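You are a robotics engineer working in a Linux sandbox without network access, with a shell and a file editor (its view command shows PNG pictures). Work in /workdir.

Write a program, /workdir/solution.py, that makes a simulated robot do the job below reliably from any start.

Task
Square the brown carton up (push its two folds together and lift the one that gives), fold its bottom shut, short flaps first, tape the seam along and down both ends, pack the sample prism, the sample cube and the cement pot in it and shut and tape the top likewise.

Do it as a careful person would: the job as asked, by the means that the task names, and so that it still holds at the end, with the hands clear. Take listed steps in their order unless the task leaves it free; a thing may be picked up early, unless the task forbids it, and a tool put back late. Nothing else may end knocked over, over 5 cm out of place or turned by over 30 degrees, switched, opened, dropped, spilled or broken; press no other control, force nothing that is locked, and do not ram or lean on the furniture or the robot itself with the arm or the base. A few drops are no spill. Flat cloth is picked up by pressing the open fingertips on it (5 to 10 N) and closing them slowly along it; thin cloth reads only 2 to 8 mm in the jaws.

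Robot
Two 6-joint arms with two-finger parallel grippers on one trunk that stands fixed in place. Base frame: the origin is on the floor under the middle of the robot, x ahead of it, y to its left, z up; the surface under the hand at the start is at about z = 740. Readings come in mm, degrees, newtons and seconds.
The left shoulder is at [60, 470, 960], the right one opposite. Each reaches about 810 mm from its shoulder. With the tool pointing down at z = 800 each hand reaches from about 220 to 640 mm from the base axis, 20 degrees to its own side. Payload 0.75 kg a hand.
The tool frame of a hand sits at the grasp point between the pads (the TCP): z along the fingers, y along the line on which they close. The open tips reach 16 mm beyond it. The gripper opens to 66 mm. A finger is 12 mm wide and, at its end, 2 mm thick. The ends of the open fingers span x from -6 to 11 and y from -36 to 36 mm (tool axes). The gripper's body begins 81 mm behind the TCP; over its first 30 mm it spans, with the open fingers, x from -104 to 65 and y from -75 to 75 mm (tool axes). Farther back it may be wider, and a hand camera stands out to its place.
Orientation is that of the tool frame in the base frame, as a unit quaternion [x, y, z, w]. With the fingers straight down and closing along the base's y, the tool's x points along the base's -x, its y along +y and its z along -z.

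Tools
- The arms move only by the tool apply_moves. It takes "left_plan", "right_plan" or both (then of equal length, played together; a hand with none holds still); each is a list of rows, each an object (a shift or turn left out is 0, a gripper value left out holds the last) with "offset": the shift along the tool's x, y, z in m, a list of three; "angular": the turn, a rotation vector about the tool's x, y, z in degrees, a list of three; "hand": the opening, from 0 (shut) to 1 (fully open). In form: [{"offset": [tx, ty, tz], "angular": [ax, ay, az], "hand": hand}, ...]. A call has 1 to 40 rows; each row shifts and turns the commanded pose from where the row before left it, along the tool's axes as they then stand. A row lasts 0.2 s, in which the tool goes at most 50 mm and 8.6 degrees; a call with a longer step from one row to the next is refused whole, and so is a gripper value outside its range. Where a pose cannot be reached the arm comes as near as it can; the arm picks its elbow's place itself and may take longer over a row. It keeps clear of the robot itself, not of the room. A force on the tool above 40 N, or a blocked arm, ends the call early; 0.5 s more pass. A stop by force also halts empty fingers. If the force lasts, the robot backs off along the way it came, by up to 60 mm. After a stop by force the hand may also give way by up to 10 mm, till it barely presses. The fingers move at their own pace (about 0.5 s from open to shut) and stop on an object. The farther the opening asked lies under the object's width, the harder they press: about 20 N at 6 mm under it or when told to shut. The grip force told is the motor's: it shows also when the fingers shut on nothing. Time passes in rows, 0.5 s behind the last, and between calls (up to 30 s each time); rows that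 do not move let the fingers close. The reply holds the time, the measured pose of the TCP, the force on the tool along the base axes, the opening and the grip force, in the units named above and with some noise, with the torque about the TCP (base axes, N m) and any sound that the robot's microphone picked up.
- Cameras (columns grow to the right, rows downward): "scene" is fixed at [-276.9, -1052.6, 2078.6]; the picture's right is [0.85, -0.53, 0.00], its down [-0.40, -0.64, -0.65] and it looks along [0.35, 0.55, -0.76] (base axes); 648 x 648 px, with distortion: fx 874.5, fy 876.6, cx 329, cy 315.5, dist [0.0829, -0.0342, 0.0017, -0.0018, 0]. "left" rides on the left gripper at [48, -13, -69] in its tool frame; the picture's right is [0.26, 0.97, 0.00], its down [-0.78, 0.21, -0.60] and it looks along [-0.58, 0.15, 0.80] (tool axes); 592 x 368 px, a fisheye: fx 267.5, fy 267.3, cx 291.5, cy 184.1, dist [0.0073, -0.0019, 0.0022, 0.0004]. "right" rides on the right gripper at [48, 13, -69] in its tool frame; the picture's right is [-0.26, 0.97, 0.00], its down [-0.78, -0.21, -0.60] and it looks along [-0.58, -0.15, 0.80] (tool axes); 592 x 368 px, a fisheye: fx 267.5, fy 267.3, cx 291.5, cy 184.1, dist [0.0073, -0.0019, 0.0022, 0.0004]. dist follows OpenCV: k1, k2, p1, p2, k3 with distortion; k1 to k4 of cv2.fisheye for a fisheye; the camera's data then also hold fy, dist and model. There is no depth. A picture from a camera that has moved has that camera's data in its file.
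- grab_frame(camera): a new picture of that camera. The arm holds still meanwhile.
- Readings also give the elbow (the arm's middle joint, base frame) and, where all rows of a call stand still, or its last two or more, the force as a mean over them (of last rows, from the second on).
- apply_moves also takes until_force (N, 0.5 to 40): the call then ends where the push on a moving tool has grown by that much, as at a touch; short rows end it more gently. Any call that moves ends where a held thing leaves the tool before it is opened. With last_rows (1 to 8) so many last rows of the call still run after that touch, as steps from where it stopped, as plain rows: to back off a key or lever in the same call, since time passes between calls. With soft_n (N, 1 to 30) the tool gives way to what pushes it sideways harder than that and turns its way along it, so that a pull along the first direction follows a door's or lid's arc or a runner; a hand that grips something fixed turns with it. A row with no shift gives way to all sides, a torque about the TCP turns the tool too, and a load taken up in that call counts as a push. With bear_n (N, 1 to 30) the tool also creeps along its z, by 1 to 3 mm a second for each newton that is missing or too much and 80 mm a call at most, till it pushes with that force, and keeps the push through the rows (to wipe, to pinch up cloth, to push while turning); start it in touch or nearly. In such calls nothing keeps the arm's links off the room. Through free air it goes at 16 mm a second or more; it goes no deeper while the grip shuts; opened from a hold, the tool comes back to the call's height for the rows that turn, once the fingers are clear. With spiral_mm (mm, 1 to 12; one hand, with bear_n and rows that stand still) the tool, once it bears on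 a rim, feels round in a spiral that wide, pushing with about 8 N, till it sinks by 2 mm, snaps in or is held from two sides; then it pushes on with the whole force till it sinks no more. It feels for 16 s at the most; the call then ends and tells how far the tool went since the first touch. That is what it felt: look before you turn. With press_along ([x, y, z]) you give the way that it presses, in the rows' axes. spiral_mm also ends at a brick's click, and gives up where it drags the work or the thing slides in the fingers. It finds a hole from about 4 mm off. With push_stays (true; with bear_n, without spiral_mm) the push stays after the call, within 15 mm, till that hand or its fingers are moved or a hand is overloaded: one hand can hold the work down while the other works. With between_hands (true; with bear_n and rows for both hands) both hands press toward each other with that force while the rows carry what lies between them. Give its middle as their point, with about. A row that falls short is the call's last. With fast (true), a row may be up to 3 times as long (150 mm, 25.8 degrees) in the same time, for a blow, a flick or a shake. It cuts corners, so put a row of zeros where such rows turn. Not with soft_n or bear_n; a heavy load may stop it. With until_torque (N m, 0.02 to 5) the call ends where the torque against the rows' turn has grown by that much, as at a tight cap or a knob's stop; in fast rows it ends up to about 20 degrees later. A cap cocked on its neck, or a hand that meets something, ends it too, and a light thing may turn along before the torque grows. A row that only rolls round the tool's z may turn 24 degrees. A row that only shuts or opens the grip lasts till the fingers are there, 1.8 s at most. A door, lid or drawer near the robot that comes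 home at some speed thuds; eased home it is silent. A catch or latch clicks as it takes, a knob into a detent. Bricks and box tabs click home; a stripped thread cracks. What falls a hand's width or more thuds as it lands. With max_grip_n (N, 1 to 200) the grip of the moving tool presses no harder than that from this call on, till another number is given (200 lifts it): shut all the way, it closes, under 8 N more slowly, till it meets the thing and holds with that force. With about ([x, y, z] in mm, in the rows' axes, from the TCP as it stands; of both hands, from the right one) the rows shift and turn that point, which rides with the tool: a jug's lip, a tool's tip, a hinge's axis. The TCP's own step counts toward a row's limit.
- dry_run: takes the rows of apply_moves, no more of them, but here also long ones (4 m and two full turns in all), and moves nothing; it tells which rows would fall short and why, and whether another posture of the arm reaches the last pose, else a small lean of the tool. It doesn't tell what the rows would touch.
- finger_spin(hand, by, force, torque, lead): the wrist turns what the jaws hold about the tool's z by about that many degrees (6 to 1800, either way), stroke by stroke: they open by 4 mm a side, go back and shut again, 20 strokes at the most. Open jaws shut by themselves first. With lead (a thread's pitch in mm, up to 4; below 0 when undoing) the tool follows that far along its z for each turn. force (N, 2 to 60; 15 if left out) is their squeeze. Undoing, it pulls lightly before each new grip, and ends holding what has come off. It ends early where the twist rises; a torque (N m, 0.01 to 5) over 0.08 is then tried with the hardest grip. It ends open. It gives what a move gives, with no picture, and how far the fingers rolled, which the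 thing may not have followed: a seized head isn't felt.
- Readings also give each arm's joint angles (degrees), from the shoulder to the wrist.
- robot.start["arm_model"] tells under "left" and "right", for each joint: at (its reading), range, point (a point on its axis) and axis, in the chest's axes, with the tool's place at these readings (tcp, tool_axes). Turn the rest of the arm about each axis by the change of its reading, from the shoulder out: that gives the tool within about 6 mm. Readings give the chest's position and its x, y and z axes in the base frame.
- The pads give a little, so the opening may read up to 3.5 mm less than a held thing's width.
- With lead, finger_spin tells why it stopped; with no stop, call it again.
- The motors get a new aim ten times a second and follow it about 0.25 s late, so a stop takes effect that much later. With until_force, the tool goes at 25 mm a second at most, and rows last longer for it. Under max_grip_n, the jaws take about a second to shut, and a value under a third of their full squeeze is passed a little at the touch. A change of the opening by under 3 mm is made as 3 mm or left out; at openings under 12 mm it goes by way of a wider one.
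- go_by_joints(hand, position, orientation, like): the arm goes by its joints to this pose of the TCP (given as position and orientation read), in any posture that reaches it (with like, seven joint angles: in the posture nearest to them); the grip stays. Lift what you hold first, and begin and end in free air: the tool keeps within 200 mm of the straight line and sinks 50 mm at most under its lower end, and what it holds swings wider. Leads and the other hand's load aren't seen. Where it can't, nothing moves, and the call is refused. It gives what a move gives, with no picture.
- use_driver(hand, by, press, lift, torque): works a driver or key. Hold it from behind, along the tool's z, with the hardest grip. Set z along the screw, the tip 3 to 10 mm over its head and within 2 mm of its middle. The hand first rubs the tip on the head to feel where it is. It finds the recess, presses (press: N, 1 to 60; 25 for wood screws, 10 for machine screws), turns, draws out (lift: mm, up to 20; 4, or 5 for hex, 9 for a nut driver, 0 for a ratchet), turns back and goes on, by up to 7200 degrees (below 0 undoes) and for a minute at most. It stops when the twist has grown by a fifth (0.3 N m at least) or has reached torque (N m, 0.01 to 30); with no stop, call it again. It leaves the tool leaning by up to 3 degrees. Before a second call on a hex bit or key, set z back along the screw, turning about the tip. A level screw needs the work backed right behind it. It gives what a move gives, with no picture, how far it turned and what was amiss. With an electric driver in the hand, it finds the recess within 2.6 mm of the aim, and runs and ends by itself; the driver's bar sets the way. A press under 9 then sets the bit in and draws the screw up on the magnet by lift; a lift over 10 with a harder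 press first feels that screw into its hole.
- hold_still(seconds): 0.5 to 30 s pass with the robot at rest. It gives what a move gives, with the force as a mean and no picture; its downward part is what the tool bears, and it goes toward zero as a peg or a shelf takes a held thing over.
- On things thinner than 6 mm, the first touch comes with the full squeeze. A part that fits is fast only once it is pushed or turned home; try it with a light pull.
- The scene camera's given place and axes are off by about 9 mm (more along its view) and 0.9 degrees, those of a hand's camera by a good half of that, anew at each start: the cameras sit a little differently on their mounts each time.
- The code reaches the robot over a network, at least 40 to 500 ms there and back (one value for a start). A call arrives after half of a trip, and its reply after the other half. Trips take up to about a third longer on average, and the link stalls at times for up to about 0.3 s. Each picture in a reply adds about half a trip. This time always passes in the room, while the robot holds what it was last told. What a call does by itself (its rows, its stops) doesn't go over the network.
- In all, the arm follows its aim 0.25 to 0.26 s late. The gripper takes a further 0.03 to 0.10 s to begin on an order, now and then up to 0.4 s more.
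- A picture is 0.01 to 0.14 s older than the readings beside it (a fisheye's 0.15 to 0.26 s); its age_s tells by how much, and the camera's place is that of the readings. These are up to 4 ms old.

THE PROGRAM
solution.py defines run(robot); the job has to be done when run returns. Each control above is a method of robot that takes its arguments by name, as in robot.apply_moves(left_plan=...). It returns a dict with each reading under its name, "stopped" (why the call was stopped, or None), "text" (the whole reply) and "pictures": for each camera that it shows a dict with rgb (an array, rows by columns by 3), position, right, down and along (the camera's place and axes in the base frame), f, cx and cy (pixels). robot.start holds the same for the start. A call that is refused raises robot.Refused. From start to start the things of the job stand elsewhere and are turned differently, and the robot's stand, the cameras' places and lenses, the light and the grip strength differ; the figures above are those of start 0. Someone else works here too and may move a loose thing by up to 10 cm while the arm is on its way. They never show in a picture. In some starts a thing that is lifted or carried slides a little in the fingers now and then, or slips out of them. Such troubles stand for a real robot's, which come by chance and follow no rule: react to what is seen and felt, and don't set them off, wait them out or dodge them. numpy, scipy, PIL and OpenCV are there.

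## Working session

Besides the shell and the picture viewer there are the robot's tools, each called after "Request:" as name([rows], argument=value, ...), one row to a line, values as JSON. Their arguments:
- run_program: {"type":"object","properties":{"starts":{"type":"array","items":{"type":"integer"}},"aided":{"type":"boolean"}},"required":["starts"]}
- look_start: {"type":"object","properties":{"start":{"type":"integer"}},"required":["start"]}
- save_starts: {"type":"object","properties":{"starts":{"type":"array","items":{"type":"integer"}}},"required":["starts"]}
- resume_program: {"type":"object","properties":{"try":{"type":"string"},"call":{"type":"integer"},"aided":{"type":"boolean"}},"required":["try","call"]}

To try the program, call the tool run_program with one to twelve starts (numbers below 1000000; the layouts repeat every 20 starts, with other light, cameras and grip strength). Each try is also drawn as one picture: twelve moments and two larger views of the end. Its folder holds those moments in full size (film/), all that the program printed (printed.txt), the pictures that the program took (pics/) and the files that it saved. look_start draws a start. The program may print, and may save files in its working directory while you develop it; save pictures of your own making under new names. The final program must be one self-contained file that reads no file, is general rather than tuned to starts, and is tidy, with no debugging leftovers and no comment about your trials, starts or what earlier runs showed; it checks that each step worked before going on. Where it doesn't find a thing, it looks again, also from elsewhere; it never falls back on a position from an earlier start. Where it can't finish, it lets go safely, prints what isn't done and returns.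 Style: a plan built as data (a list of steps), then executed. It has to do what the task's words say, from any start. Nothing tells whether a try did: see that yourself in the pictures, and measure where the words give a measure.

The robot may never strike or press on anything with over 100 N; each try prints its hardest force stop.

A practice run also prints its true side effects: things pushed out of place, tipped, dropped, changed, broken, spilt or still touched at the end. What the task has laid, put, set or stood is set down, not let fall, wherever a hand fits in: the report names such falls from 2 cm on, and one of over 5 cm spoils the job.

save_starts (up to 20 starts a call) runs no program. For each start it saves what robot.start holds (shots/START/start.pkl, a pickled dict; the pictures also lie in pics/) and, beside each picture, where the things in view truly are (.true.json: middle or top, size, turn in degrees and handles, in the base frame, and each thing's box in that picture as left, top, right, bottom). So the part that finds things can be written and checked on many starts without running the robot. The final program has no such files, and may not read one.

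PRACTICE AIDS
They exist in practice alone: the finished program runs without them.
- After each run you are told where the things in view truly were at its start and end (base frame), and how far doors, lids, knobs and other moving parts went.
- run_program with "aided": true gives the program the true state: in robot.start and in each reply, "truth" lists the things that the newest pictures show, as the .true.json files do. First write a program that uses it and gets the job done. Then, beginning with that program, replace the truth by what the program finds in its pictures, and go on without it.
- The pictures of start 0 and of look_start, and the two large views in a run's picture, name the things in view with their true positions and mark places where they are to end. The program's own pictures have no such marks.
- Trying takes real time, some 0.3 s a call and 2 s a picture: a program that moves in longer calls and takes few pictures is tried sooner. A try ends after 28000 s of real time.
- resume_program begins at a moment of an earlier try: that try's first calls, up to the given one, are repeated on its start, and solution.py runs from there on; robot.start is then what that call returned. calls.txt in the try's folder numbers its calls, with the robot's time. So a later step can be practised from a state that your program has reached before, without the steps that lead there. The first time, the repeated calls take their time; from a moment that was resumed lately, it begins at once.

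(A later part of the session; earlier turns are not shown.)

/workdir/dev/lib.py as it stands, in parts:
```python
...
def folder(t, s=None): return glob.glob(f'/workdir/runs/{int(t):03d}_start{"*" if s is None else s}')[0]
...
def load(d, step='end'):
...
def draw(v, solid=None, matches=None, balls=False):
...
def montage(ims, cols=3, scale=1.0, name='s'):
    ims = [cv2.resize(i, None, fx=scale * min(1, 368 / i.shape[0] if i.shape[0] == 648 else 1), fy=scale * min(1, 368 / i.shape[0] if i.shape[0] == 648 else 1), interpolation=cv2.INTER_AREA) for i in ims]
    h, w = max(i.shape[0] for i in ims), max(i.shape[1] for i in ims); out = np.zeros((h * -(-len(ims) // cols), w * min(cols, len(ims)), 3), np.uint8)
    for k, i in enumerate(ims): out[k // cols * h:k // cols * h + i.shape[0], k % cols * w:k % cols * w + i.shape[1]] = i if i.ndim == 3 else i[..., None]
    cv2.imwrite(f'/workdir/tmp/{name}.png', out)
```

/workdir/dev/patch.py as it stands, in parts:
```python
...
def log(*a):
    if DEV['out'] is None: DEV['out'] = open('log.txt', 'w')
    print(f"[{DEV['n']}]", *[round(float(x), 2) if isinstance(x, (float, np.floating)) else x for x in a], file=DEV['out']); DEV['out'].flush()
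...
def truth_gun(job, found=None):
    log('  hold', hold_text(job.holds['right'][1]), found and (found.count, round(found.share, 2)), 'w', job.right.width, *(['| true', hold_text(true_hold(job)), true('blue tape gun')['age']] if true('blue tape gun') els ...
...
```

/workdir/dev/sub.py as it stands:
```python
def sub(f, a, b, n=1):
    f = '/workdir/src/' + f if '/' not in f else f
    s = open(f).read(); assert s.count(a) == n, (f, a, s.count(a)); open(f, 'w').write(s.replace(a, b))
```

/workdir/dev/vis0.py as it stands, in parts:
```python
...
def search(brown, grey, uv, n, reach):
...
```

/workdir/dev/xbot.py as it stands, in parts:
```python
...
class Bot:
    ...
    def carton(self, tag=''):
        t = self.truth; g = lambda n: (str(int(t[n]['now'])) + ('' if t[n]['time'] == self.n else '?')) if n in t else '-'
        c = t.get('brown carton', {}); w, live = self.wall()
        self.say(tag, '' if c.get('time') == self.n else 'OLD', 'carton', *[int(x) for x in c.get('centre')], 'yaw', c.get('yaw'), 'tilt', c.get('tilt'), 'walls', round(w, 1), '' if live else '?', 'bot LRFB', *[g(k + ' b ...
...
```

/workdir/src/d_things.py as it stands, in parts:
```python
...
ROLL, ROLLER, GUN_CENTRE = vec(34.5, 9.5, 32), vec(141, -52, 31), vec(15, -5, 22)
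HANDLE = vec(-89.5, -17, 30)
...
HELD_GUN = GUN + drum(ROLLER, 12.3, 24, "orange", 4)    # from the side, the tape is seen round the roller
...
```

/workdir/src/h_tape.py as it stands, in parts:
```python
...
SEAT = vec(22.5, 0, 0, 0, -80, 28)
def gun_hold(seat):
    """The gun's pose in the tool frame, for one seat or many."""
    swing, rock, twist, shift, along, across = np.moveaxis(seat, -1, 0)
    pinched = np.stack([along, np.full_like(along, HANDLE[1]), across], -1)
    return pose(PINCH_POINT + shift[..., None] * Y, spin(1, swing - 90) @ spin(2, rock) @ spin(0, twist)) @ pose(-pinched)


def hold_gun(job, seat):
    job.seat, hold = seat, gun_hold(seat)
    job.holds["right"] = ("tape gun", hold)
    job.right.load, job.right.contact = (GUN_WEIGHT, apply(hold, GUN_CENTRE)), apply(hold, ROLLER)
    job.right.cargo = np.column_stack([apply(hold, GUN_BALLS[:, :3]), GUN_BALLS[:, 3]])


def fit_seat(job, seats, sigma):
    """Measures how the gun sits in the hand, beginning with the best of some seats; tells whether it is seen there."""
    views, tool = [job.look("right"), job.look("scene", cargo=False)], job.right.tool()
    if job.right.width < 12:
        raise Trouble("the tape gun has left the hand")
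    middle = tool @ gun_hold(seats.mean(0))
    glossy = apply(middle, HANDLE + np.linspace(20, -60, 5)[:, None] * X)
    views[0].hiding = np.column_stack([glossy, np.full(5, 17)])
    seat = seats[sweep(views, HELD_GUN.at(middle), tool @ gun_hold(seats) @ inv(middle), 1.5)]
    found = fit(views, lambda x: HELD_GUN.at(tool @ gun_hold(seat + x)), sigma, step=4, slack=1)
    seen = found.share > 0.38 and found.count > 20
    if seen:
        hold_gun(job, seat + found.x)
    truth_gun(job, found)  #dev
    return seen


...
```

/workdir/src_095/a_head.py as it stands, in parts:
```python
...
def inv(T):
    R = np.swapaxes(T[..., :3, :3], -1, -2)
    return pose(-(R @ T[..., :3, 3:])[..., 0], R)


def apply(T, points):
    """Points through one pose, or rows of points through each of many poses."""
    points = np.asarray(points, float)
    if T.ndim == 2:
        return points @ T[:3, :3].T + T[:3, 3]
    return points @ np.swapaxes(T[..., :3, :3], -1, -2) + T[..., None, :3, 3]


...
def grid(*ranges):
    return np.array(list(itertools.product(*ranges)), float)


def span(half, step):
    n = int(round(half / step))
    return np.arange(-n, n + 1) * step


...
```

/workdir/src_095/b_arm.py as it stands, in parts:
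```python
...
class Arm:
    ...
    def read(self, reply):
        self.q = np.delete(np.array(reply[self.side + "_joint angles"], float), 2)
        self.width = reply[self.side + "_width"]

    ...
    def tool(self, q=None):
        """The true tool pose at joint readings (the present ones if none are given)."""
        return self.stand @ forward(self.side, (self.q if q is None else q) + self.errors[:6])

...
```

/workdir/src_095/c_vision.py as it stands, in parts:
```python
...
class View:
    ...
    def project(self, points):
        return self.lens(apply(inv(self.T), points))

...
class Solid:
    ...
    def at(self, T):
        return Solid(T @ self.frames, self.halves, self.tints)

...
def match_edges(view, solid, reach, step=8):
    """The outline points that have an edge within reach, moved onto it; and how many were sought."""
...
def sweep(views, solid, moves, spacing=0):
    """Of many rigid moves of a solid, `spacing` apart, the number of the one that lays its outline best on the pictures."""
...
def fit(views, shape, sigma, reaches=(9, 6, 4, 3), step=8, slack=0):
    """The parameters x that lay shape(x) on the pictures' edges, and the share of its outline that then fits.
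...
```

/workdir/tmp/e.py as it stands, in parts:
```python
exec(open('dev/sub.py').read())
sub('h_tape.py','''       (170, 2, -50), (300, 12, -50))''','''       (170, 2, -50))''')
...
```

View /workdir/tmp/s.png

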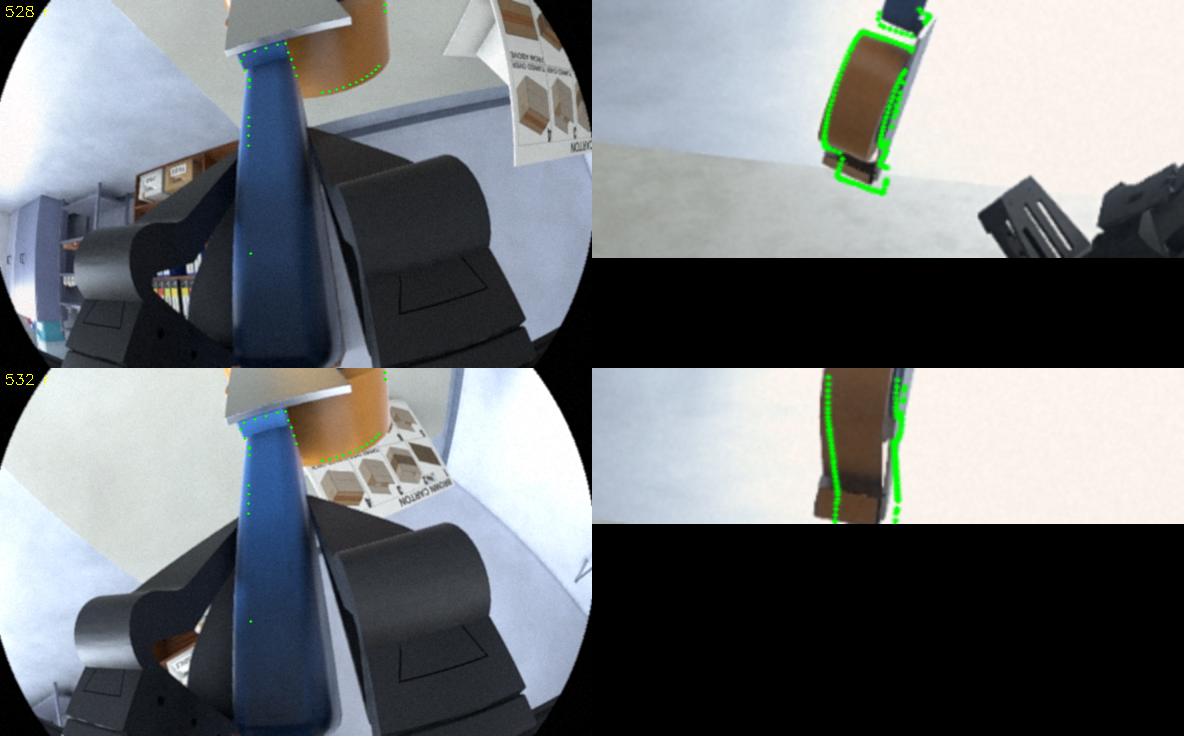

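```bash
cd /workdir && cat > tmp/t.py <<'E'
exec(open('dev/lib.py').read())
job,views=load(folder(106,35))
ims=[]
for v in views:
    if v.n in (529,533):
        T=v.tools['right']@gun_hold(SEAT)
        im=draw(v,HELD_GUN.at(T)); print(v.T[:3,3], v.T[:3,2], v.f if hasattr(v,'f') else '')
        ims.append(im)
cv2.imwrite('tmp/s.png',np.hstack(ims))
E
python3 tmp/t.py; sed -n '1,294p' src/c_vision.py
```

```text
[ 183.28  931.11 1604.06] [ 0.21 -0.73 -0.65] 
[ 183.28  931.11 1604.06] [ 0.21 -0.73 -0.65] 
# -------------------------------------------------------------------------------------- vision

class View:
    """A picture with its camera; each tint is an image that is high on things of that colour."""

    def __init__(self, picture):
        R = np.column_stack([picture["right"], picture["down"], picture["along"]]).astype(float)
        self.T = pose(picture["position"], Rotation.from_matrix(R).as_matrix())
        self.focal = vec(picture["f"], picture.get("fy", picture["f"]))
        self.centre = vec(picture["cx"], picture["cy"])
        self.dist = np.asarray(picture.get("dist", np.zeros(5)), float)
        self.fisheye = picture.get("model") == "fisheye"
        self.hiding = np.zeros((0, 4))
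        self.rgb = np.asarray(picture["rgb"])
        self.size = vec(self.rgb.shape[1], self.rgb.shape[0])
        self.gains = np.ones(3)
        self.tints = {}

    def table_gains(self):
        """The colour gains that make the table, which fills most of a wide picture, neutral."""
        points = grid(range(220, 760, 12), range(-680, 300, 12), (TABLE,))
        column, row = self.project(points[self.sees(points)]).astype(int).T
        colours = self.rgb[row, column] + 1.0
        colours = colours[colours.sum(1) > 0.6 * np.percentile(colours.sum(1), 75)]
        shares = colours / colours.mean(1, keepdims=True)
        warmth = shares[:, 0] - shares[:, 2]
        return 1 / np.median(shares[warmth < np.percentile(warmth, 15) + 0.2], 0) if len(shares) > 50 else np.ones(3)

    def tint(self, name):
        if name not in self.tints:
            red, green, blue = cv2.split(cv2.GaussianBlur((self.rgb * self.gains).astype(np.float32), (0, 0), 0.6))
            total = red + green + blue + 20
            self.tints[name] = {"brown": lambda: (red - blue) / total,
                                "orange": lambda: np.maximum((red - blue) / total - 0.15, 0),
                                "blue": lambda: np.maximum((blue - red) / total, 0),
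                                "red": lambda: np.maximum((red - green) / total - 0.05, 0),
                                "grey": lambda: 0.5 * np.log(total),
                                "light": lambda: total / np.percentile(total, 75)}[name]()
        return self.tints[name]

    def sample(self, name, uv):
        return ndimage.map_coordinates(self.tint(name), [uv[..., 1], uv[..., 0]], order=1, mode="nearest")

    def lens(self, P):
        """Pixels of points in the camera's frame."""
        k = self.dist
        if self.fisheye:
            r = np.maximum(norm(P[..., :2]), 1e-9)
            t = np.minimum(np.arctan2(r, P[..., 2]), 1.6)
            t2 = t * t
            scale = t * (1 + t2 * (k[0] + t2 * (k[1] + t2 * (k[2] + t2 * k[3])))) / r
            return P[..., :2] * scale[..., None] * self.focal + self.centre
        x, y = np.moveaxis(P[..., :2] / np.maximum(P[..., 2:], 1e-6), -1, 0)
        r2 = np.minimum(x * x + y * y, 1.2)
        scale = 1 + r2 * (k[0] + r2 * (k[1] + r2 * k[4]))
        return np.stack([x * scale + 2 * k[2] * x * y + k[3] * (r2 + 2 * x * x),
                         y * scale + k[2] * (r2 + 2 * y * y) + 2 * k[3] * x * y], -1) * self.focal + self.centre

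    def project(self, points):
        return self.lens(apply(inv(self.T), points))

    def rays(self, uv):
        flat, k = (uv - self.centre) / self.focal, self.dist
        if self.fisheye:
            t = r = np.maximum(norm(flat), 1e-9)
            for _ in range(5):
                t2 = t * t
                t = r / (1 + t2 * (k[0] + t2 * (k[1] + t2 * (k[2] + t2 * k[3]))))
            P = np.column_stack([flat * (np.sin(t) / r)[:, None], np.cos(t)])
        else:
            P = np.column_stack([flat, np.ones(len(flat))])
            for _ in range(6):
                P[:, :2] -= (self.lens(P) - uv) / self.focal
        return unit(P) @ self.T[:3, :3].T

    def framed(self, uv, border=4):
        return ((uv > border) & (uv < self.size - 1 - border)).all(-1)

    def sees(self, points):
        """Which points lie in the picture and are not hidden by the robot."""
        offset, balls = points - self.T[:3, 3], self.hiding[:, :3] - self.T[:3, 3]
        depth = unit(offset) @ balls.T
        hidden = ((balls ** 2).sum(1) - depth ** 2 < self.hiding[:, 3] ** 2) & (depth > 0) & (depth < norm(offset)[..., None] + 5)
        hidden, eye = hidden.any(-1), self.T[:3, 3]
        for z in (PLATFORM_TOP, PLATFORM_TOP - 55):
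            crossing = eye + offset * ((z - eye[2]) / np.minimum(offset[..., 2:], -1e-6))
            hidden |= (points[..., 2] < z) & (crossing[..., 0] < PLATFORM_FRONT) & (np.abs(crossing[..., 1]) < 640)
        return self.framed(self.project(points)) & ~hidden


class Solid:
    """A thing's shape as tinted boxes."""

    def __init__(self, frames, halves, tints):
        self.frames, self.halves, self.tints = np.array(frames), np.array(halves, float), np.array(tints)

    def __add__(self, other):
        return Solid([*self.frames, *other.frames], [*self.halves, *other.halves], [*self.tints, *other.tints])

    def at(self, T):
        return Solid(T @ self.frames, self.halves, self.tints)

    def bounds(self, T):
        """The box round this solid when it is at T."""
        reach = (np.abs(self.frames[:, :3, :3]) @ self.halves[..., None])[..., 0]
        low, high = (self.frames[:, :3, 3] - reach).min(0), (self.frames[:, :3, 3] + reach).max(0)
        return T @ pose((low + high) / 2), (high - low) / 2

    def points(self, box, local):
        return np.einsum("nij,nj->ni", self.frames[box, :3, :3], local * self.halves[box]) + self.frames[box, :3, 3]

    def edge_points(self, step):
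        """Points along the boxes' edges: each one's box, its place there (from -1 to 1) and its edge's axis."""
        found = []
        for box, half in enumerate(self.halves):
            for axis in range(3):
                count = int(2 * half[axis] / step + 0.4)
                along = (np.arange(count) + 0.5) / max(count, 1) * 2 - 1
                for corner in itertools.product((-1, 1), repeat=2):
                    local = np.insert(np.tile(vec(*corner), (count, 1)), axis, along, axis=1)
                    found.append(np.column_stack([[box] * count, local, [axis] * count]))
        found = np.vstack(found)
        return found[:, 0].astype(int), found[:, 1:4], found[:, 4].astype(int)

    def cast(self, origin, rays):
        """Distance to, and number of, the first box that each ray meets."""
        R = self.frames[:, :3, :3]
        start = np.einsum("bij,bi->bj", R, origin - self.frames[:, :3, 3])[:, None]
        way = rays @ R + 1e-12
        a, b = (-self.halves[:, None] - start) / way, (self.halves[:, None] - start) / way
        enter, leave = np.minimum(a, b).max(2), np.maximum(a, b).min(2)
        enter = np.where((enter <= leave) & (enter > 0), enter, np.inf)
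        return enter.min(0), enter.argmin(0)


def block(centre, half, tint, yaw=0):
    return Solid([level(*centre, yaw)], [half], [tint])


def drum(centre, radius, half_height, tint, strips=12):
    half = (radius * cosd(90 / strips) * 1.004, radius * sind(90 / strips) * 1.004, half_height)
    return Solid([level(*centre, 180 * i / strips) for i in range(strips)], [half] * strips, [tint] * strips)


Outline = namedtuple("Outline", "box local uv normal")


def pick(outline, which):
    return Outline(*(field[which] for field in outline))


def outline_in(view, solid, step=8):
    """The edge points at which a tint ends in the picture (of grey things, all in sight), with their normals."""
    box, local, axis = solid.edge_points(step)
    points = solid.points(box, local)
    uv = view.project(points)
    tangent = unit(view.project(points + solid.frames[box, :3, axis]) - uv)
    line = Outline(box, local, uv, np.column_stack([-tangent[:, 1], tangent[:, 0]]))
    depth, origin = norm(points - view.T[:3, 3]), view.T[:3, 3]
    keep = view.sees(points) & (solid.cast(origin, unit(points - origin))[0] > depth - 1) & (solid.tints[box] != "")
    line = pick(line, keep)

    def own(pixels):
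        distance, hit = solid.cast(origin, view.rays(line.uv + pixels * line.normal))
        return np.isfinite(distance) & (solid.tints[hit] == solid.tints[line.box])

    ahead, behind = ~own(0.2) & ~own(4) & own(-2), ~own(-0.2) & ~own(-4) & own(2)
    line.normal[behind] *= -1
    return pick(line, (ahead ^ behind) | (solid.tints[line.box] == "grey"))


def steps_across(view, solid, line, uv, width):
    """How much each outline point's tint falls across pixels uv (..., points, 2); 0 by the dark robot."""
    fall = np.zeros(uv.shape[:-1])
    for tint in set(solid.tints[line.box]):
        own = solid.tints[line.box] == tint
        inner, outer = (uv[..., own, :] + s * width * line.normal[own] for s in (-1, 1))
        step = view.sample(tint, inner) - view.sample(tint, outer)
        if tint == "grey":
            step = 2 * np.abs(step)
        lit = view.sample("light", uv[..., own, :] + (width + 2) * line.normal[own]) > 0.36
        fall[..., own] = step * (lit | (tint in ("orange", "blue", "red")))
    return fall * view.framed(uv)


def match_edges(view, solid, reach, step=8):
    """The outline points that have an edge within reach, moved onto it; and how many were sought."""
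    line = outline_in(view, solid, step)
    offsets = span(reach + 0.5, 0.5)
    fall = steps_across(view, solid, line, line.uv + offsets[:, None, None] * line.normal, 1.5)
    best = np.argmax(fall * (1 - 0.3 * np.abs(offsets) / reach)[:, None], 0)
    inner = np.clip(best, 1, len(offsets) - 2)
    a, b, c = (fall[inner + k, np.arange(len(best))] for k in (-1, 0, 1))
    offset = offsets[inner] + 0.5 * np.clip((a - c) / (2 * (a - 2 * b + c) - 1e-9), -1, 1)
    found = (b > 0.05) & (a > 0) & (c > 0) & (best == inner)
    sought = view.sample("light", line.uv + 3.5 * line.normal) > 0.36
    return pick(line._replace(uv=line.uv + offset[:, None] * line.normal), found), int((found | sought).sum())


def sweep(views, solid, moves, spacing=0):
    """Of many rigid moves of a solid, `spacing` apart, the number of the one that lays its outline best on the pictures."""
    score = np.zeros(len(moves))
    for view in views:
        width = max(3.5, 0.8 * spacing * view.focal[0] / norm(solid.frames[:, :3, 3].mean(0) - view.T[:3, 3]))
        line = outline_in(view, solid)
        line = pick(line, slice(None, None, 1 + len(line.box) // 90))
        uv = view.project(apply(moves, solid.points(line.box, line.local)))
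        score += np.clip(steps_across(view, solid, line, uv, width), -0.05, 0.13).sum(1)
    return np.argmax(score)


Fit = namedtuple("Fit", "x share count matches")


def fit(views, shape, sigma, reaches=(9, 6, 4, 3), step=8, slack=0):
    """The parameters x that lay shape(x) on the pictures' edges, and the share of its outline that then fits.

    In close pictures, `slack` millimetres count as one pixel."""
    x, sigma = np.zeros(len(sigma)), np.asarray(sigma, float)
    centres = shape(x).frames[:, :3, 3]
    scales = [np.clip(slack * view.focal[0] / np.percentile(norm(centres - view.T[:3, 3]), 25), 1, 3) for view in views]

    def misses(x):
        solid = shape(x)
        return np.concatenate([((view.project(solid.points(m.box, m.local)) - m.uv) * m.normal).sum(1) / scale
                               for view, m, scale in zip(views, matches, scales)])

    for reach in reaches:
        matches, sought = zip(*(match_edges(view, shape(x), round(reach * scale), step) for view, scale in zip(views, scales)))
        x = robust_fit(misses, x, sigma, max(1.0, reach / 3))
    count = int((np.abs(misses(x)) < 1.6).sum())
    return Fit(x, count / max(sum(sought), 1), count, matches)


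def merit(found, least):
    """By how many outline points a fit is better than one of the least share that counts."""
    return found.count * (1 - least / max(found.share, 0.01))


class TopView:
    """Pictures laid flat on a level plane: rows run along x, columns along y."""

    def __init__(self, x_range, y_range, cell):
        self.cell, self.xs, self.ys = cell, np.arange(*x_range, cell), np.arange(*y_range, cell)

    def lay(self, view, name, z):
        """A tint on the plane at height z, and where the view really shows that plane."""
        points = np.stack(np.meshgrid(self.xs, self.ys, [z], indexing="ij"), -1)[:, :, 0]
        uv = view.project(points)
        coarse = view.sees(points[::3, ::3]).repeat(3, 0).repeat(3, 1)[:len(self.xs), :len(self.ys)]
        return view.sample(name, uv), coarse & view.framed(uv) & (view.sample("light", uv) > 0.25)

    def votes(self, views, name, z, threshold):
        """From -1 to 1: how surely the plane at z has a tint above a threshold."""
        total, weight = 0, 0
        for view in views:
            tint, shown = self.lay(view, name, z)
            total, weight = total + shown * np.clip((tint - threshold) / 0.04, -1, 1), weight + shown
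        return (total / (weight + 0.5)).astype(np.float32)

    def median(self, views, name, z):
        """A tint on the plane at z, less each view's own median, as most views show it; 0 where none does."""
        layers = [np.ma.array(tint, mask=~shown) for tint, shown in (self.lay(view, name, z) for view in views)]
        return np.ma.median(np.ma.array([layer - np.ma.median(layer) for layer in layers]), 0).filled(0).astype(np.float32)

    def kernel(self, yaw, size, weigh):
        """weigh(u, v) on cells round the middle, in axes turned by yaw."""
        x, y = np.meshgrid(span(size, self.cell), span(size, self.cell), indexing="ij")
        return weigh(x * cosd(yaw) + y * sind(yaw), y * cosd(yaw) - x * sind(yaw)).astype(np.float32)

    def respond(self, image, yaw, size, weigh):
        return cv2.filter2D(image, -1, self.kernel(yaw, size, weigh), borderType=cv2.BORDER_CONSTANT)

    def peaks(self, yaws, score_at, count=1):
        """Score, x, y and yaw of the highest separate points of the maps score_at(yaw)."""
        scores = np.array([score_at(yaw) for yaw in yaws])
        top, found = scores.max(0), []
        for _ in range(count):
            i, j = np.unravel_index(np.argmax(top), top.shape)
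            found.append((float(top[i, j]), self.xs[i], self.ys[j], yaws[np.argmax(scores[:, i, j])]))
            top[np.hypot(self.xs[:, None] - self.xs[i], self.ys - self.ys[j]) < 30] = -np.inf
        return found


def rectangle(u, v, half_u, half_v):
    return (np.abs(u) <= half_u) & (np.abs(v) <= half_v)


def contrast(inside, around):
    """A kernel that gives 1 where all inside votes yes and all around votes no."""
    around = around & ~inside
    return 0.5 * inside / inside.sum() - 0.5 * around / around.sum()
```

View /workdir/tmp/s.png

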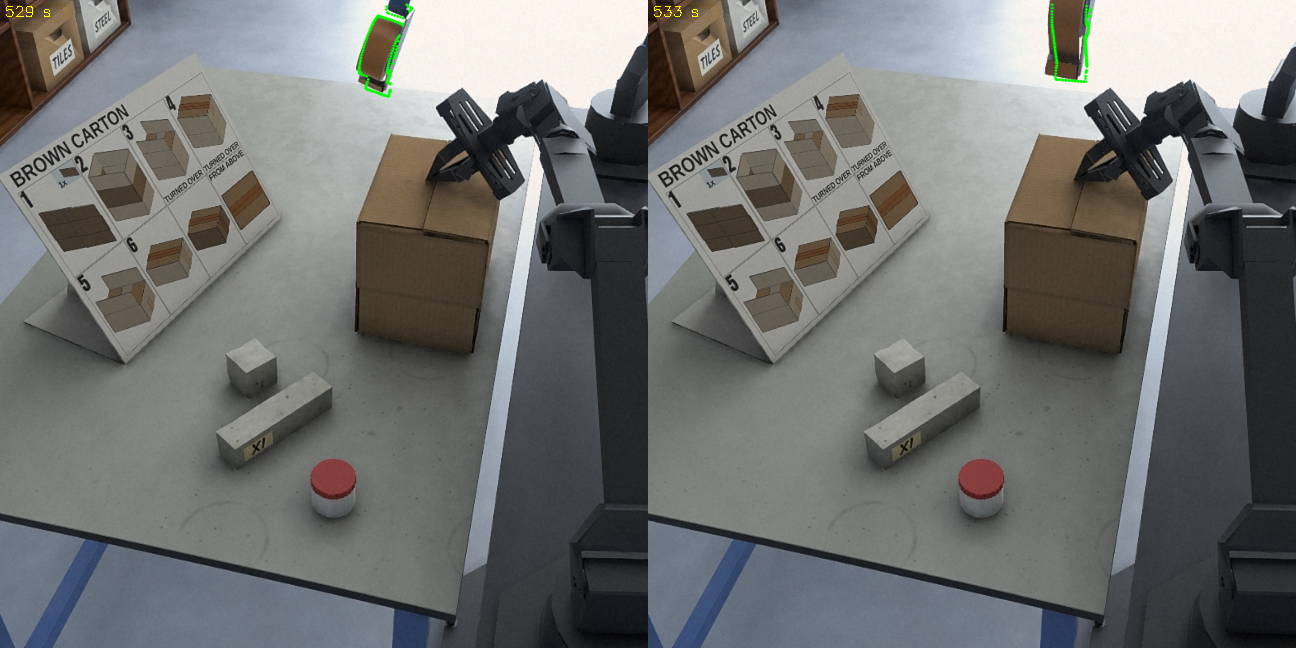

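```bash
cd /workdir && cat > tmp/t.py <<'E'
exec(open('dev/lib.py').read())
job,views=load(folder(106,35))
ims=[]
seats=SEAT + grid(span(16, 2), span(7, 1.4), (0,), (0,), span(20, 4), span(5, 5)); sigma=(4, 4, 0.3, 0.5, 4, 2)
for n in (528,532):
    vs=[v for v in views if v.n in (n,n+1)]; tool=vs[0].tools['right']
    middle = tool @ gun_hold(seats.mean(0))
    glossy = apply(middle, HANDLE + np.linspace(20, -60, 5)[:, None] * X)
    vs[0].hiding = np.column_stack([glossy, np.full(5, 17)])
    for sub in (vs,vs[:1],vs[1:]):
        seat = seats[sweep(sub, HELD_GUN.at(middle), tool @ gun_hold(seats) @ inv(middle), 1.5)]
        found = fit(sub, lambda x: HELD_GUN.at(tool @ gun_hold(seat + x)), sigma, step=4, slack=1)
        S=HELD_GUN.at(tool @ gun_hold(seat + found.x))
        print(n,len(sub),sub[0].camera,seat,seat+found.x,found.count,round(found.share,2),[(len(m.uv),match_edges(v,S,3,4)[1]) for v,m in zip(sub,found.matches)])
        if len(sub)==2:
          for v,m in zip(sub,found.matches):
            im=draw(v,S,m)
            if v.camera=='scene':
                c=v.project(apply(tool@gun_hold(seat),GUN_CENTRE)[None])[0].astype(int); im=cv2.resize(im[0:123,max(c[0]-98,0):c[0]+99],None,fx=3,fy=3)
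            ims.append(im)
montage(ims,2)
E
python3 tmp/t.py
```

```text
528 2 right [ 20.5  -2.8   0.    0.  -72.   33. ] [ 18.83  -0.71  -0.23  -0.4  -74.46  34.27] 85 0.35 [(52, 79), (46, 168)]
528 1 right [ 14.5  -1.4   0.    0.  -84.   33. ] [ 15.21  -0.45  -0.07  -0.97 -84.4   32.96] 44 0.51 [(58, 87)]
528 1 scene [ 20.5  -7.    0.    0.  -76.   33. ] [ 18.17  -6.19  -0.16  -0.01 -76.12  33.96] 43 0.31 [(45, 160)]
532 2 right [ 14.5  -1.4   0.    0.  -84.   33. ] [ 15.96  -0.92   0.02  -0.49 -81.3   33.34] 66 0.28 [(76, 94), (3, 139)]
532 1 right [ 14.5  -1.4   0.    0.  -84.   33. ] [ 16.47  -0.68   0.09  -0.71 -81.4   32.91] 66 0.69 [(75, 107)]
532 1 scene [ 18.5   2.8   0.    0.  -68.   23. ] [ 19.06   2.89   0.    -0.   -70.85  23.13] 4 0.03 [(5, 151)]
```

View /workdir/tmp/s.png

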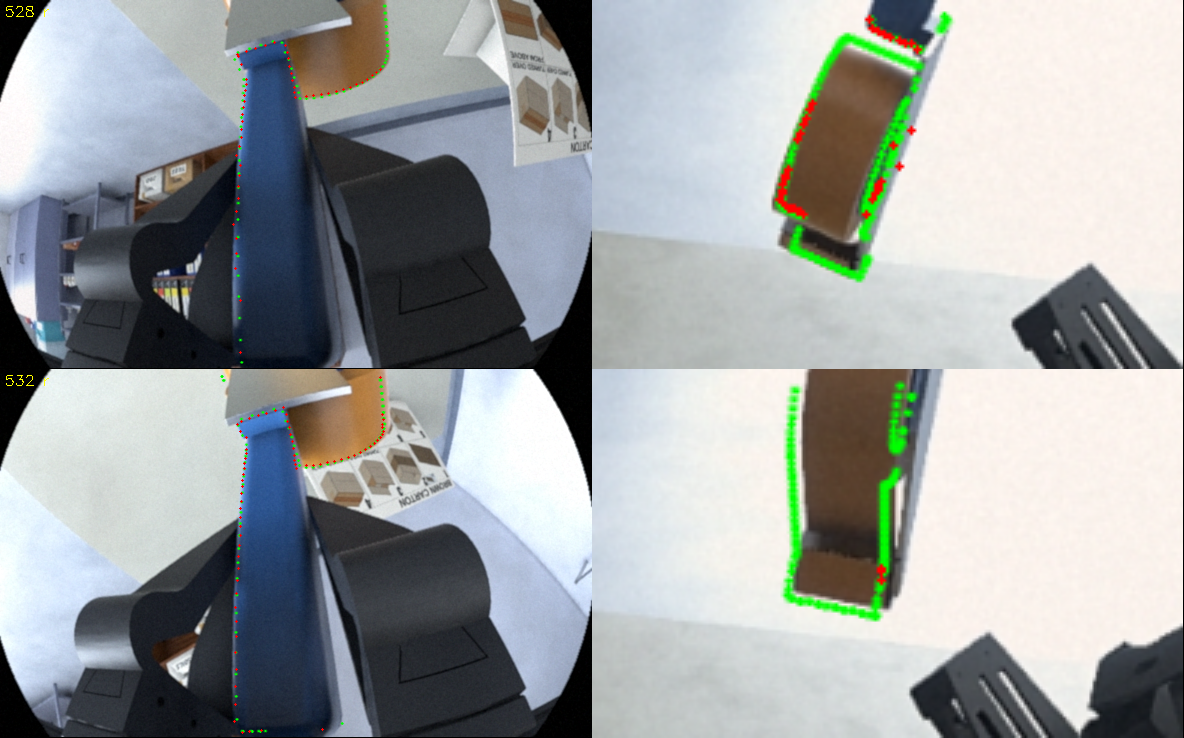

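```bash
cd /workdir && python3 - <<'E'
exec(open('dev/sub.py').read())
sub('src/h_tape.py','''    seat = seats[sweep(views, HELD_GUN.at(middle), tool @ gun_hold(seats) @ inv(middle), 1.5)]
    found = fit(views, lambda x: HELD_GUN.at(tool @ gun_hold(seat + x)), sigma, step=4, slack=1)
    seen = found.share > 0.38 and found.count > 20
    if seen:
        hold_gun(job, seat + found.x)
    truth_gun(job, found)  #dev
    return seen
''','''    for used, least in ((views, 0.38), (views[:1], 0.48)):
        seat = seats[sweep(used, HELD_GUN.at(middle), tool @ gun_hold(seats) @ inv(middle), 1.5)]
        found = fit(used, lambda x: HELD_GUN.at(tool @ gun_hold(seat + x)), sigma, step=4, slack=1)
        if found.share > least and found.count > 20:
            hold_gun(job, seat + found.x)
            truth_gun(job, found)  #dev
            return True
        log('  unseen', len(used), found.count, found.share)  #dev
    return False
''')
E
n=$(grep -n "===== take gun" runs/106_start21/log.txt | head -1 | cut -d: -f1); sed -n "$n,\$p" runs/106_start21/log.txt | grep -v "raised\|  hold\|(130" | W=230 dev/c | head -48
```

```text
[413] ===== take gun clock 782 cpu 109
[413] handy [True True] [124.9 163.6]
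[418] seen blue tape gun [518.4 -575.6] -6.5 (231,0.7) | true [520,-580,769] yaw -8 tilt 0
[428] feel right [0.7 0.6 1.2 0.8 1.4 0.6 1.9 3.9] -0.0
[434] gun width 21.8
[441] ===== tape bottom clock 838 cpu 113
[454] (-156,70,-68) sw 20.9/19.3 rk 0.2 at [-157 -1 72] pitch -68 true [-152 11 73] [] [243,-133,881] yaw -89 87 90
[458] (-156,40,-78) sw 21.4/20.1 rk 0.3 at [-154 -0 43] pitch -75 true [-149 11 43] [] [243,-133,881] yaw -89 87 90
[462] (-156,15,-86) sw 21.3/19.9 rk 0.3 at [-156 4 16] pitch -78 true [-151 16 16] [] [243,-133,881] yaw -89 87 90
[466] (-138,15,-86) sw 21.5/20.1 rk 0.4 at [-138 -0 16] pitch -80 true [-135 12 15] [] [243,-133,881] yaw -89 87 90
[467] ! {heard: r}
[470] (-135.5,15,-86,3,0,6.3) sw 20.3/19.1 rk 4.8 at [-134 3 11] pitch -79 true [-130 15 11] [r] [242,-133,881] yaw -89 87 90
[473] carton bottom up [324.0 -129.9] -88.4 shear 88 [90 90 90 90] (18,l,24,0.8) | true [242,-133,881] yaw -89 87.7 87 91 90 91
[473] TROUBLE the carton is not to be seen as expected
[473] ===== centre bottom clock 895 cpu 127
[474] let go True [4.4 11.8 57.7]
[476] ! {heard: snap}
[485] ===== shut bottom clock 939 cpu 127
[485] ===== take gun clock 939 cpu 127
[485] handy [True True] [124.9 163.6]
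[490] seen blue tape gun [518.5 -579.7] -9.5 (265,0.8) | true [520,-584,769] yaw -10 tilt 0
[502] feel right [2.4 2 1.2 0.8 1.4 1.3 1.9 3.9] -0.0
[508] gun width 21.8
[515] ===== tape bottom clock 996 cpu 131
[528] (-156,70,-68) sw 22.3/20.9 rk 0.2 at [-157 -2 72] pitch -68 true [-152 10 72] [] [242,-133,881] yaw -89 87 90
[532] (-156,40,-78) sw 22.4/20.9 rk 0.2 at [-156 0 42] pitch -75 true [-150 12 43] [] [242,-133,881] yaw -89 87 90
[536] (-156,15,-86) sw 22.5/20.6 rk 0.2 at [-155 1 18] pitch -78 true [-149 14 18] [] [242,-133,881] yaw -89 87 90
[540] (-138,15,-86) sw 22.4/21 rk 0.2 at [-138 -1 11] pitch -81 true [-134 11 11] [] [242,-133,881] yaw -89 87 90
[541] ! {heard: r}
[544] (-135.5,15,-86,3,0,6.3) sw 21.8/20.6 rk 4.9 at [-134 -0 12] pitch -78 true [-129 11 12] [r] [242,-133,881] yaw -89 87 90
[547] carton bottom up [322.8 -130.2] -88.7 shear 88 [90 90 90 90] (18,l,23,0.8) | true [242,-133,881] yaw -89 87.7 87 91 90 91
[547] TROUBLE the carton is not to be seen as expected
[547] ===== centre bottom clock 1053 cpu 144
[548] let go True [4.7 11.3 57.0]
[550] ! {heard: snap}
[559] ===== shut bottom clock 1097 cpu 144
[559] ===== take gun clock 1097 cpu 144
[559] handy [True True] [124.9 163.6]
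[564] seen blue tape gun [518.0 -582.2] -10.4 (245,0.7) | true [519,-586,769] yaw -11 tilt 0
[576] feel right [1.7 1 0.5 1.1 1.1 1.7 2.3 4.3] 0.2
[582] gun width 21.8
[589] ===== tape bottom clock 1154 cpu 148
[602] (-156,70,-68) sw 20.3/18.8 rk 0.3 at [-157 -1 72] pitch -68 true [-149 11 72] [] [242,-133,877] yaw -89 tilt 89 87 90
[606] (-156,40,-78) sw 20.5/18.6 rk 0.3 at [-157 0 42] pitch -74 true [-151 14 42] [] [242,-133,877] yaw -89 tilt 89 87 90
[610] (-156,15,-86) sw 20.5/19.5 rk 0.2 at [-156 2 17] pitch -77 true [-150 12 17] [] [242,-133,877] yaw -89 tilt 89 87 90
[614] (-138,15,-86) sw 20.2/19.2 rk 0.2 at [-137 0 10] pitch -80 true [-134 11 11] [] [242,-133,877] yaw -89 tilt 89 87 90
[615] ! {heard: r}
[618] (-135.5,15,-86,3,0,6.3) sw 19.9/17.9 rk 4.8 at [-134 -0 15] pitch -78 true [-130 13 16] [r] [242,-133,877] yaw -89 tilt 89 87 90
```

```bash
cd /workdir && cat > dev/lat.py <<'E'
import glob,re,sys,numpy as np
for f in sorted(sum((glob.glob(f'runs/{t}_*/log.txt') for t in sys.argv[1:]),[])):
    L=open(f).read().splitlines(); cur=[]; out=[]
    for l in L+['=====']:
        if '=====' in l and cur: out.append(cur); cur=[]
        m=re.search(r'roll \(([-\d.]+), ([-\d.]+).* at \[([-\d. ]+)\].* true \[([-\d. ]+)\]',l)
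        if m: cur.append((float(m.group(1)),float(m.group(2)),float(m.group(3).split()[1]),float(m.group(4).split()[1])))
    txt=[]
    for c in out:
        c=np.array(c); a=c[(c[:,0]==-135.5)&(c[:,1]<51)]; s=c[(abs(c[:,0])<=108)&(c[:,1]<70)]; e=c[(c[:,0]==135.5)&(c[:,1]<37)]
        txt.append(' '.join(f'{int(x[:,3].min())}..{int(x[:,3].max())}({x[:,2].mean():.0f})' if len(x) else '-' for x in (a,s,e)))
    print(f[5:-8],' | '.join(txt))
E
python3 dev/lat.py 106 102 093
```

```text
093_start11 0..6(2) -3..2(0) -3..2(-4) | -4..0(-3) -1..2(0) 0..4(0)
093_start13 9..11(3) 3..8(1) 0..3(-2) | 2..6(-4) 2..6(-2) -1..4(-3)
093_start14 3..5(1) -3..6(0) -2..0(0) | -1..1(-2) -3..5(-1) -2..1(-0)
093_start15 -3..2(0) -5..0(-0) -4..-1(-2) | -8..-4(-6) -8..1(-1) -12..-6(-8) | -5..-1(-2) 0..41(16) -6..-2(-4)
093_start16 -4..-2(-2) -6..-1(0) -7..-2(-3) | -6..-1(-2) -6..0(1) -7..-1(-2)
093_start17 -3..0(2) -6..0(-1) -11..-6(-3) | -5..-1(-1) -5..-1(-1) -10..-4(-4)
093_start18 0..10(7) - - | 2..11(4) - - | 1..7(2) - - | 3..8(4) - -
093_start19 
102_start23 0..3(1) -5..0(0) -3..2(-0) | -7..1(-5) -1..0(-1) -4..0(-2)
102_start24 2..4(2) -3..3(1) -6..-2(-0)
102_start25 
102_start26 -1..5(-3) 4..8(0) 0..6(-2) | -1..11(-5) 1..5(-0) -4..4(-3)
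102_start28 259..259(1) 1..258(1) 1..3(-2) | -3..2(-2) 0..3(-1) -6..-1(-3)
102_start29 4..8(2) -1..4(1) -4..2(-1) | -3..2(-3) 0..4(1) -4..1(0)
102_start32 3..8(0) 0..5(0) -6..-3(-5)
102_start35 
102_start38 0..7(2) -4..3(0) -1..2(-0) | -3..3(-2) -4..2(-1) -4..3(-2)
102_start39 3..4(0) 0..6(-0) -4..0(-3) | 0..3(-3) 2..8(0) 2..4(-2)
106_start20 2..18(2) 9..14(1) -1..2(-2) | -3..1(-4) 11..14(1) 0..6(-2)
106_start21 15..15(3) - - | 11..11(0) - - | 13..13(0) - - | 9..9(-3) - - | 14..14(1) - -
106_start22 11..13(4) 2..10(0) -4..2(-1) | 3..6(-4) 4..10(-2) 1..6(-1)
106_start25 4..11(0) 5..9(-0) -1..5(-4) | 5..6(-2) -2..7(-1) -5..6(-2)
106_start27 -15..-8(-1) -14..-2(-1) -18..-10(-3) | -18..-6(-4) -8..3(1) -12..-7(-3)
106_start30 3..8(2) -2..4(-1) -5..0(-1) | 0..4(-2) -2..6(0) -7..-1(-2)
106_start31 0..4(2) -4..2(1) -5..-2(-3) | -4..0(-3) -5..2(1) -4..-2(-1)
106_start32 3..4(-1) 1..6(1) -2..3(-3) | -5..1(-4) 2..6(1) -7..-3(-4)
106_start33 5..11(2) 4..8(0) 0..4(0) | 3..4(-4) 4..7(0) -3..3(-2)
106_start34 
106_start35 
106_start36 1..5(2) -3..2(1) -6..1(-2) | -8..-3(-4) -3..1(1) -22..-6(0)
```

```bash
cd /workdir && cat > tmp/t.py <<'E'
exec(open('dev/lib.py').read())
ims=[]
for s in (21,20,27):
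    job,views=load(folder(106,s),'tape bottom')
    vs=[v for v in views if v.step=='tape bottom']
    L=[i for i,v in enumerate(vs) if v.camera=='left'][:2 if s!=21 else 1]
    for i in L:
        v=vs[i]; T=v.tools['right']@gun_hold(SEAT*(1,0,0,0,1,1)+(-2,5,0,0,0,0))
        ims.append(draw(v,job.carton.solid))
    if s==21: ims.append(draw(vs[L[0]-1],job.carton.solid))
montage(ims,2)
E
python3 tmp/t.py
```

```text
(no output)
```

View /workdir/tmp/s.png

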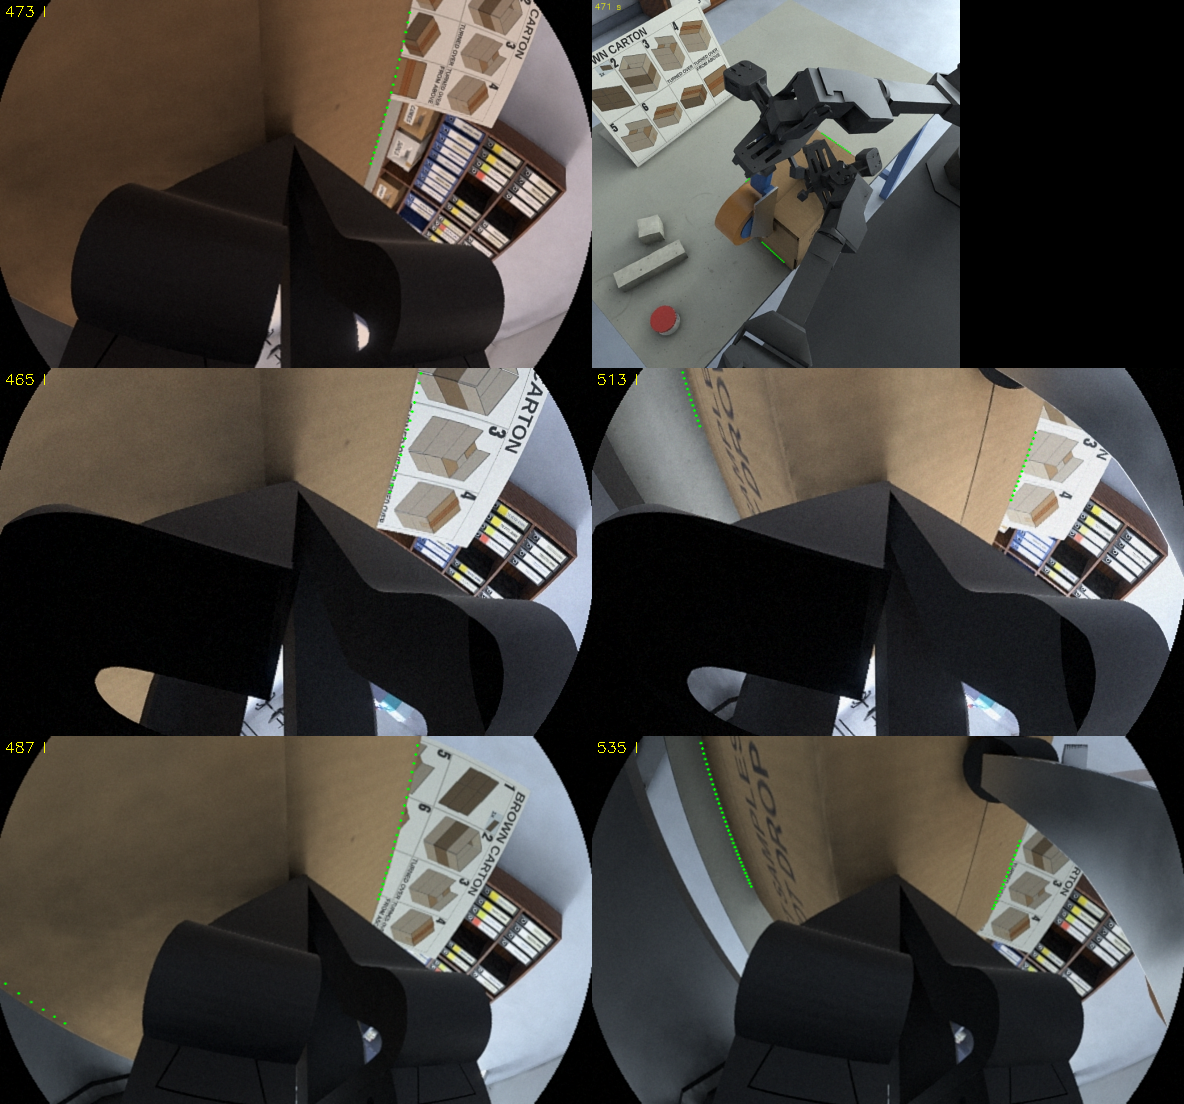

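```bash
cd /workdir && cat > tmp/t.py <<'E'
import glob,re,sys,numpy as np
for f in sorted(glob.glob('runs/106_*/log.txt')+glob.glob('runs/102_*/log.txt')):
    L=open(f).read().splitlines(); step=''; cerr=None; out=[]; gerr=None
    for l in L:
        if '=====' in l:
            step=l
            if 'tape' in l: out.append(f'|| g{gerr} c{cerr}')
        m=re.search(r'seen blue tape gun \[\s*([-\d.]+).*true cent \[([-\d.]+)',l)
        if m: gerr=round(float(m.group(1))-float(m.group(2)))
        m=re.search(r'carton (bottom up|upright).*\((18|130), .(\w*)., (\d+), ([\d.]+)\) front wall \[\s*([-\d.]+).*true cent \[([-\d.]+)',l)
        if m and m.group(2)=='18':
            cerr=round(float(m.group(6))-float(m.group(7)))
            if 'tape' in step and 'check' not in step: out.append(f'c{cerr}/{m.group(4)}')
        m=re.search(r'roll \(([-\d.]+), ([-\d.]+).* sw ([-\d.]+)/([-\d.]+).* at \[([-\d. ]+)\].* true \[([-\d. ]+)\]',l)
        if m and (m.group(1),m.group(2)) in (('-138','15'),('-68','68'),('40','67'),('135.5','26')):
            out.append(f'r{int(float(m.group(5).split()[1])+cerr-float(m.group(6).split()[1]))}({float(m.group(3))-float(m.group(4)):.1f})')
    print(f[5:-8],' '.join(out[:16]))
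E
python3 tmp/t.py
```

```text
102_start23 || g-1 c1 r0(0.3) c2/63 r4(-0.6) c0/101 r1(-0.7) r-1(-0.5) || g0 c-1 r-2(0.5) c0/54 r-1(0.3) c0/89 r-1(0.1) r0(-0.5)
102_start24 || g3 c3 r2(0.6) c3/119 r3(0.8) c4/160 r1(1.5) r6(-0.3)
102_start25 
102_start26 || g1 c1 r0(0.1) c2/74 r-2(0.9) c1/115 r-7(1.2) r-5(0.9) || g2 c1 r-2(0.6) c0/52 r-4(0.5) c1/79 r-4(0.8) r-3(0.5)
102_start28 || g1 c-3 r-262(86.8) c-2/126 r-259(82.0) c-1/168 r-1(-0.3) r-6(-0.5) || g2 c0 r-4(0.8) c0/107 r-2(0.4) c0/125 r-1(0.0) r1(-0.4)
102_start29 || g6 c3 r-1(0.7) c3/137 r1(0.5) c3/170 r3(0.4) r6(0.2) || g6 c2 r2(0.2) c2/117 r2(0.1) c2/137 r2(0.1) r5(0.1)
102_start32 || g-2 c-1 r-7(1.4) c-1/126 r-5(0.3) c0/168 r-2(-0.3) r-2(-0.2)
102_start35 
102_start38 || g0 c2 r0(0.5) c2/131 r0(0.5) c1/157 r2(0.1) r-2(0.2) || g0 c1 r-1(0.7) c1/113 r2(-0.1) c1/133 r1(0.1) r1(-0.2)
102_start39 || g0 c-1 r-6(0.4) c-2/123 r-7(0.6) c-1/149 r-3(-0.3) r-2(-0.4) || g0 c-3 || g-2 c-3 || g-3 c-3 r-9(0.6) c-2/115 r-7(0.3) c-2/132 r-5(-0.2) r-8(0.7)
106_start20 || g1 c-3 r-12(1.0) c-3/71 r-16(2.5) c0/51 r-10(1.9) r-3(0.0) || g1 c-3 r-10(0.5) c-4/56 r-18(2.8) c-3/56 r-16(2.5) r-10(1.1)
106_start21 || g-2 c-6 r-18(1.4) c-5/24 || g-1 c-5 r-17(1.4) c-6/23 || g-1 c-6 r-17(1.0) c-8/22 || g-2 c-8 r-19(1.3) c-7/21 || g-2 c-7 r-21(2.0) c-8/22
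106_start22 || g0 c-4 r-15(1.6) c-4/133 r-14(1.4) c-3/160 r-9(0.8) r-5(0.2) || g1 c-4 r-13(0.9) c-4/108 r-13(1.0) c-4/134 r-11(0.8) r-7(0.0)
106_start25 || g-1 c-3 r-7(0.4) c-3/103 r-13(1.0) c-2/85 r-9(0.3) r-9(1.0) || g-1 c-4 r-13(1.3) c-4/99 r-10(-0.1) c-3/91 r-7(-0.3) r-8(0.5)
106_start27 || g9 c8 r15(-0.1) c8/104 r18(-0.7) c8/159 r14(0.0) r15(-0.3) || g9 c8 r22(-1.9) c8/87 r9(1.2) c8/112 r18(-0.7) r16(-0.4)
106_start30 || g4 c3 r-2(1.4) c3/149 r0(0.9) c3/175 r1(0.7) r5(-0.5) || g5 c2 r-3(1.5) c1/136 r-1(0.7) c1/145 r1(0.0) r4(-0.8)
106_start31 || g-3 c1 r-2(1.7) c2/98 r4(-0.3) c2/108 r5(-1.1) r2(-1.4) || g-4 c1 r1(0.7) c1/94 r3(0.3) c2/91 r6(-0.9) r2(-1.0)
106_start32 || g-2 c0 r-4(0.7) c0/130 r-5(0.9) c0/170 r0(-0.5) r-1(-0.6) || g-2 c-2 r-7(1.2) c-1/124 r-5(0.5) c-1/148 r-4(0.1) r-2(-1.0)
106_start33 || g0 c-3 r-9(0.5) c-2/139 r-10(1.2) c-2/172 r-6(0.4) r-5(0.4) || g0 c-4 r-13(1.4) c-4/117 r-12(1.1) c-3/137 r-7(0.3) r-6(0.3)
106_start34 
106_start35 || g12 c7 || g12 c7 || g12 c7 || g12 c7 || g12 c7
106_start36 || g4 c3 r3(0.5) c4/123 r4(0.6) c5/165 r6(0.4) r5(0.2) || g4 c3 r4(0.6) c3/123 r6(0.2) c5/144 r9(-0.3) r14(-2.0)
```

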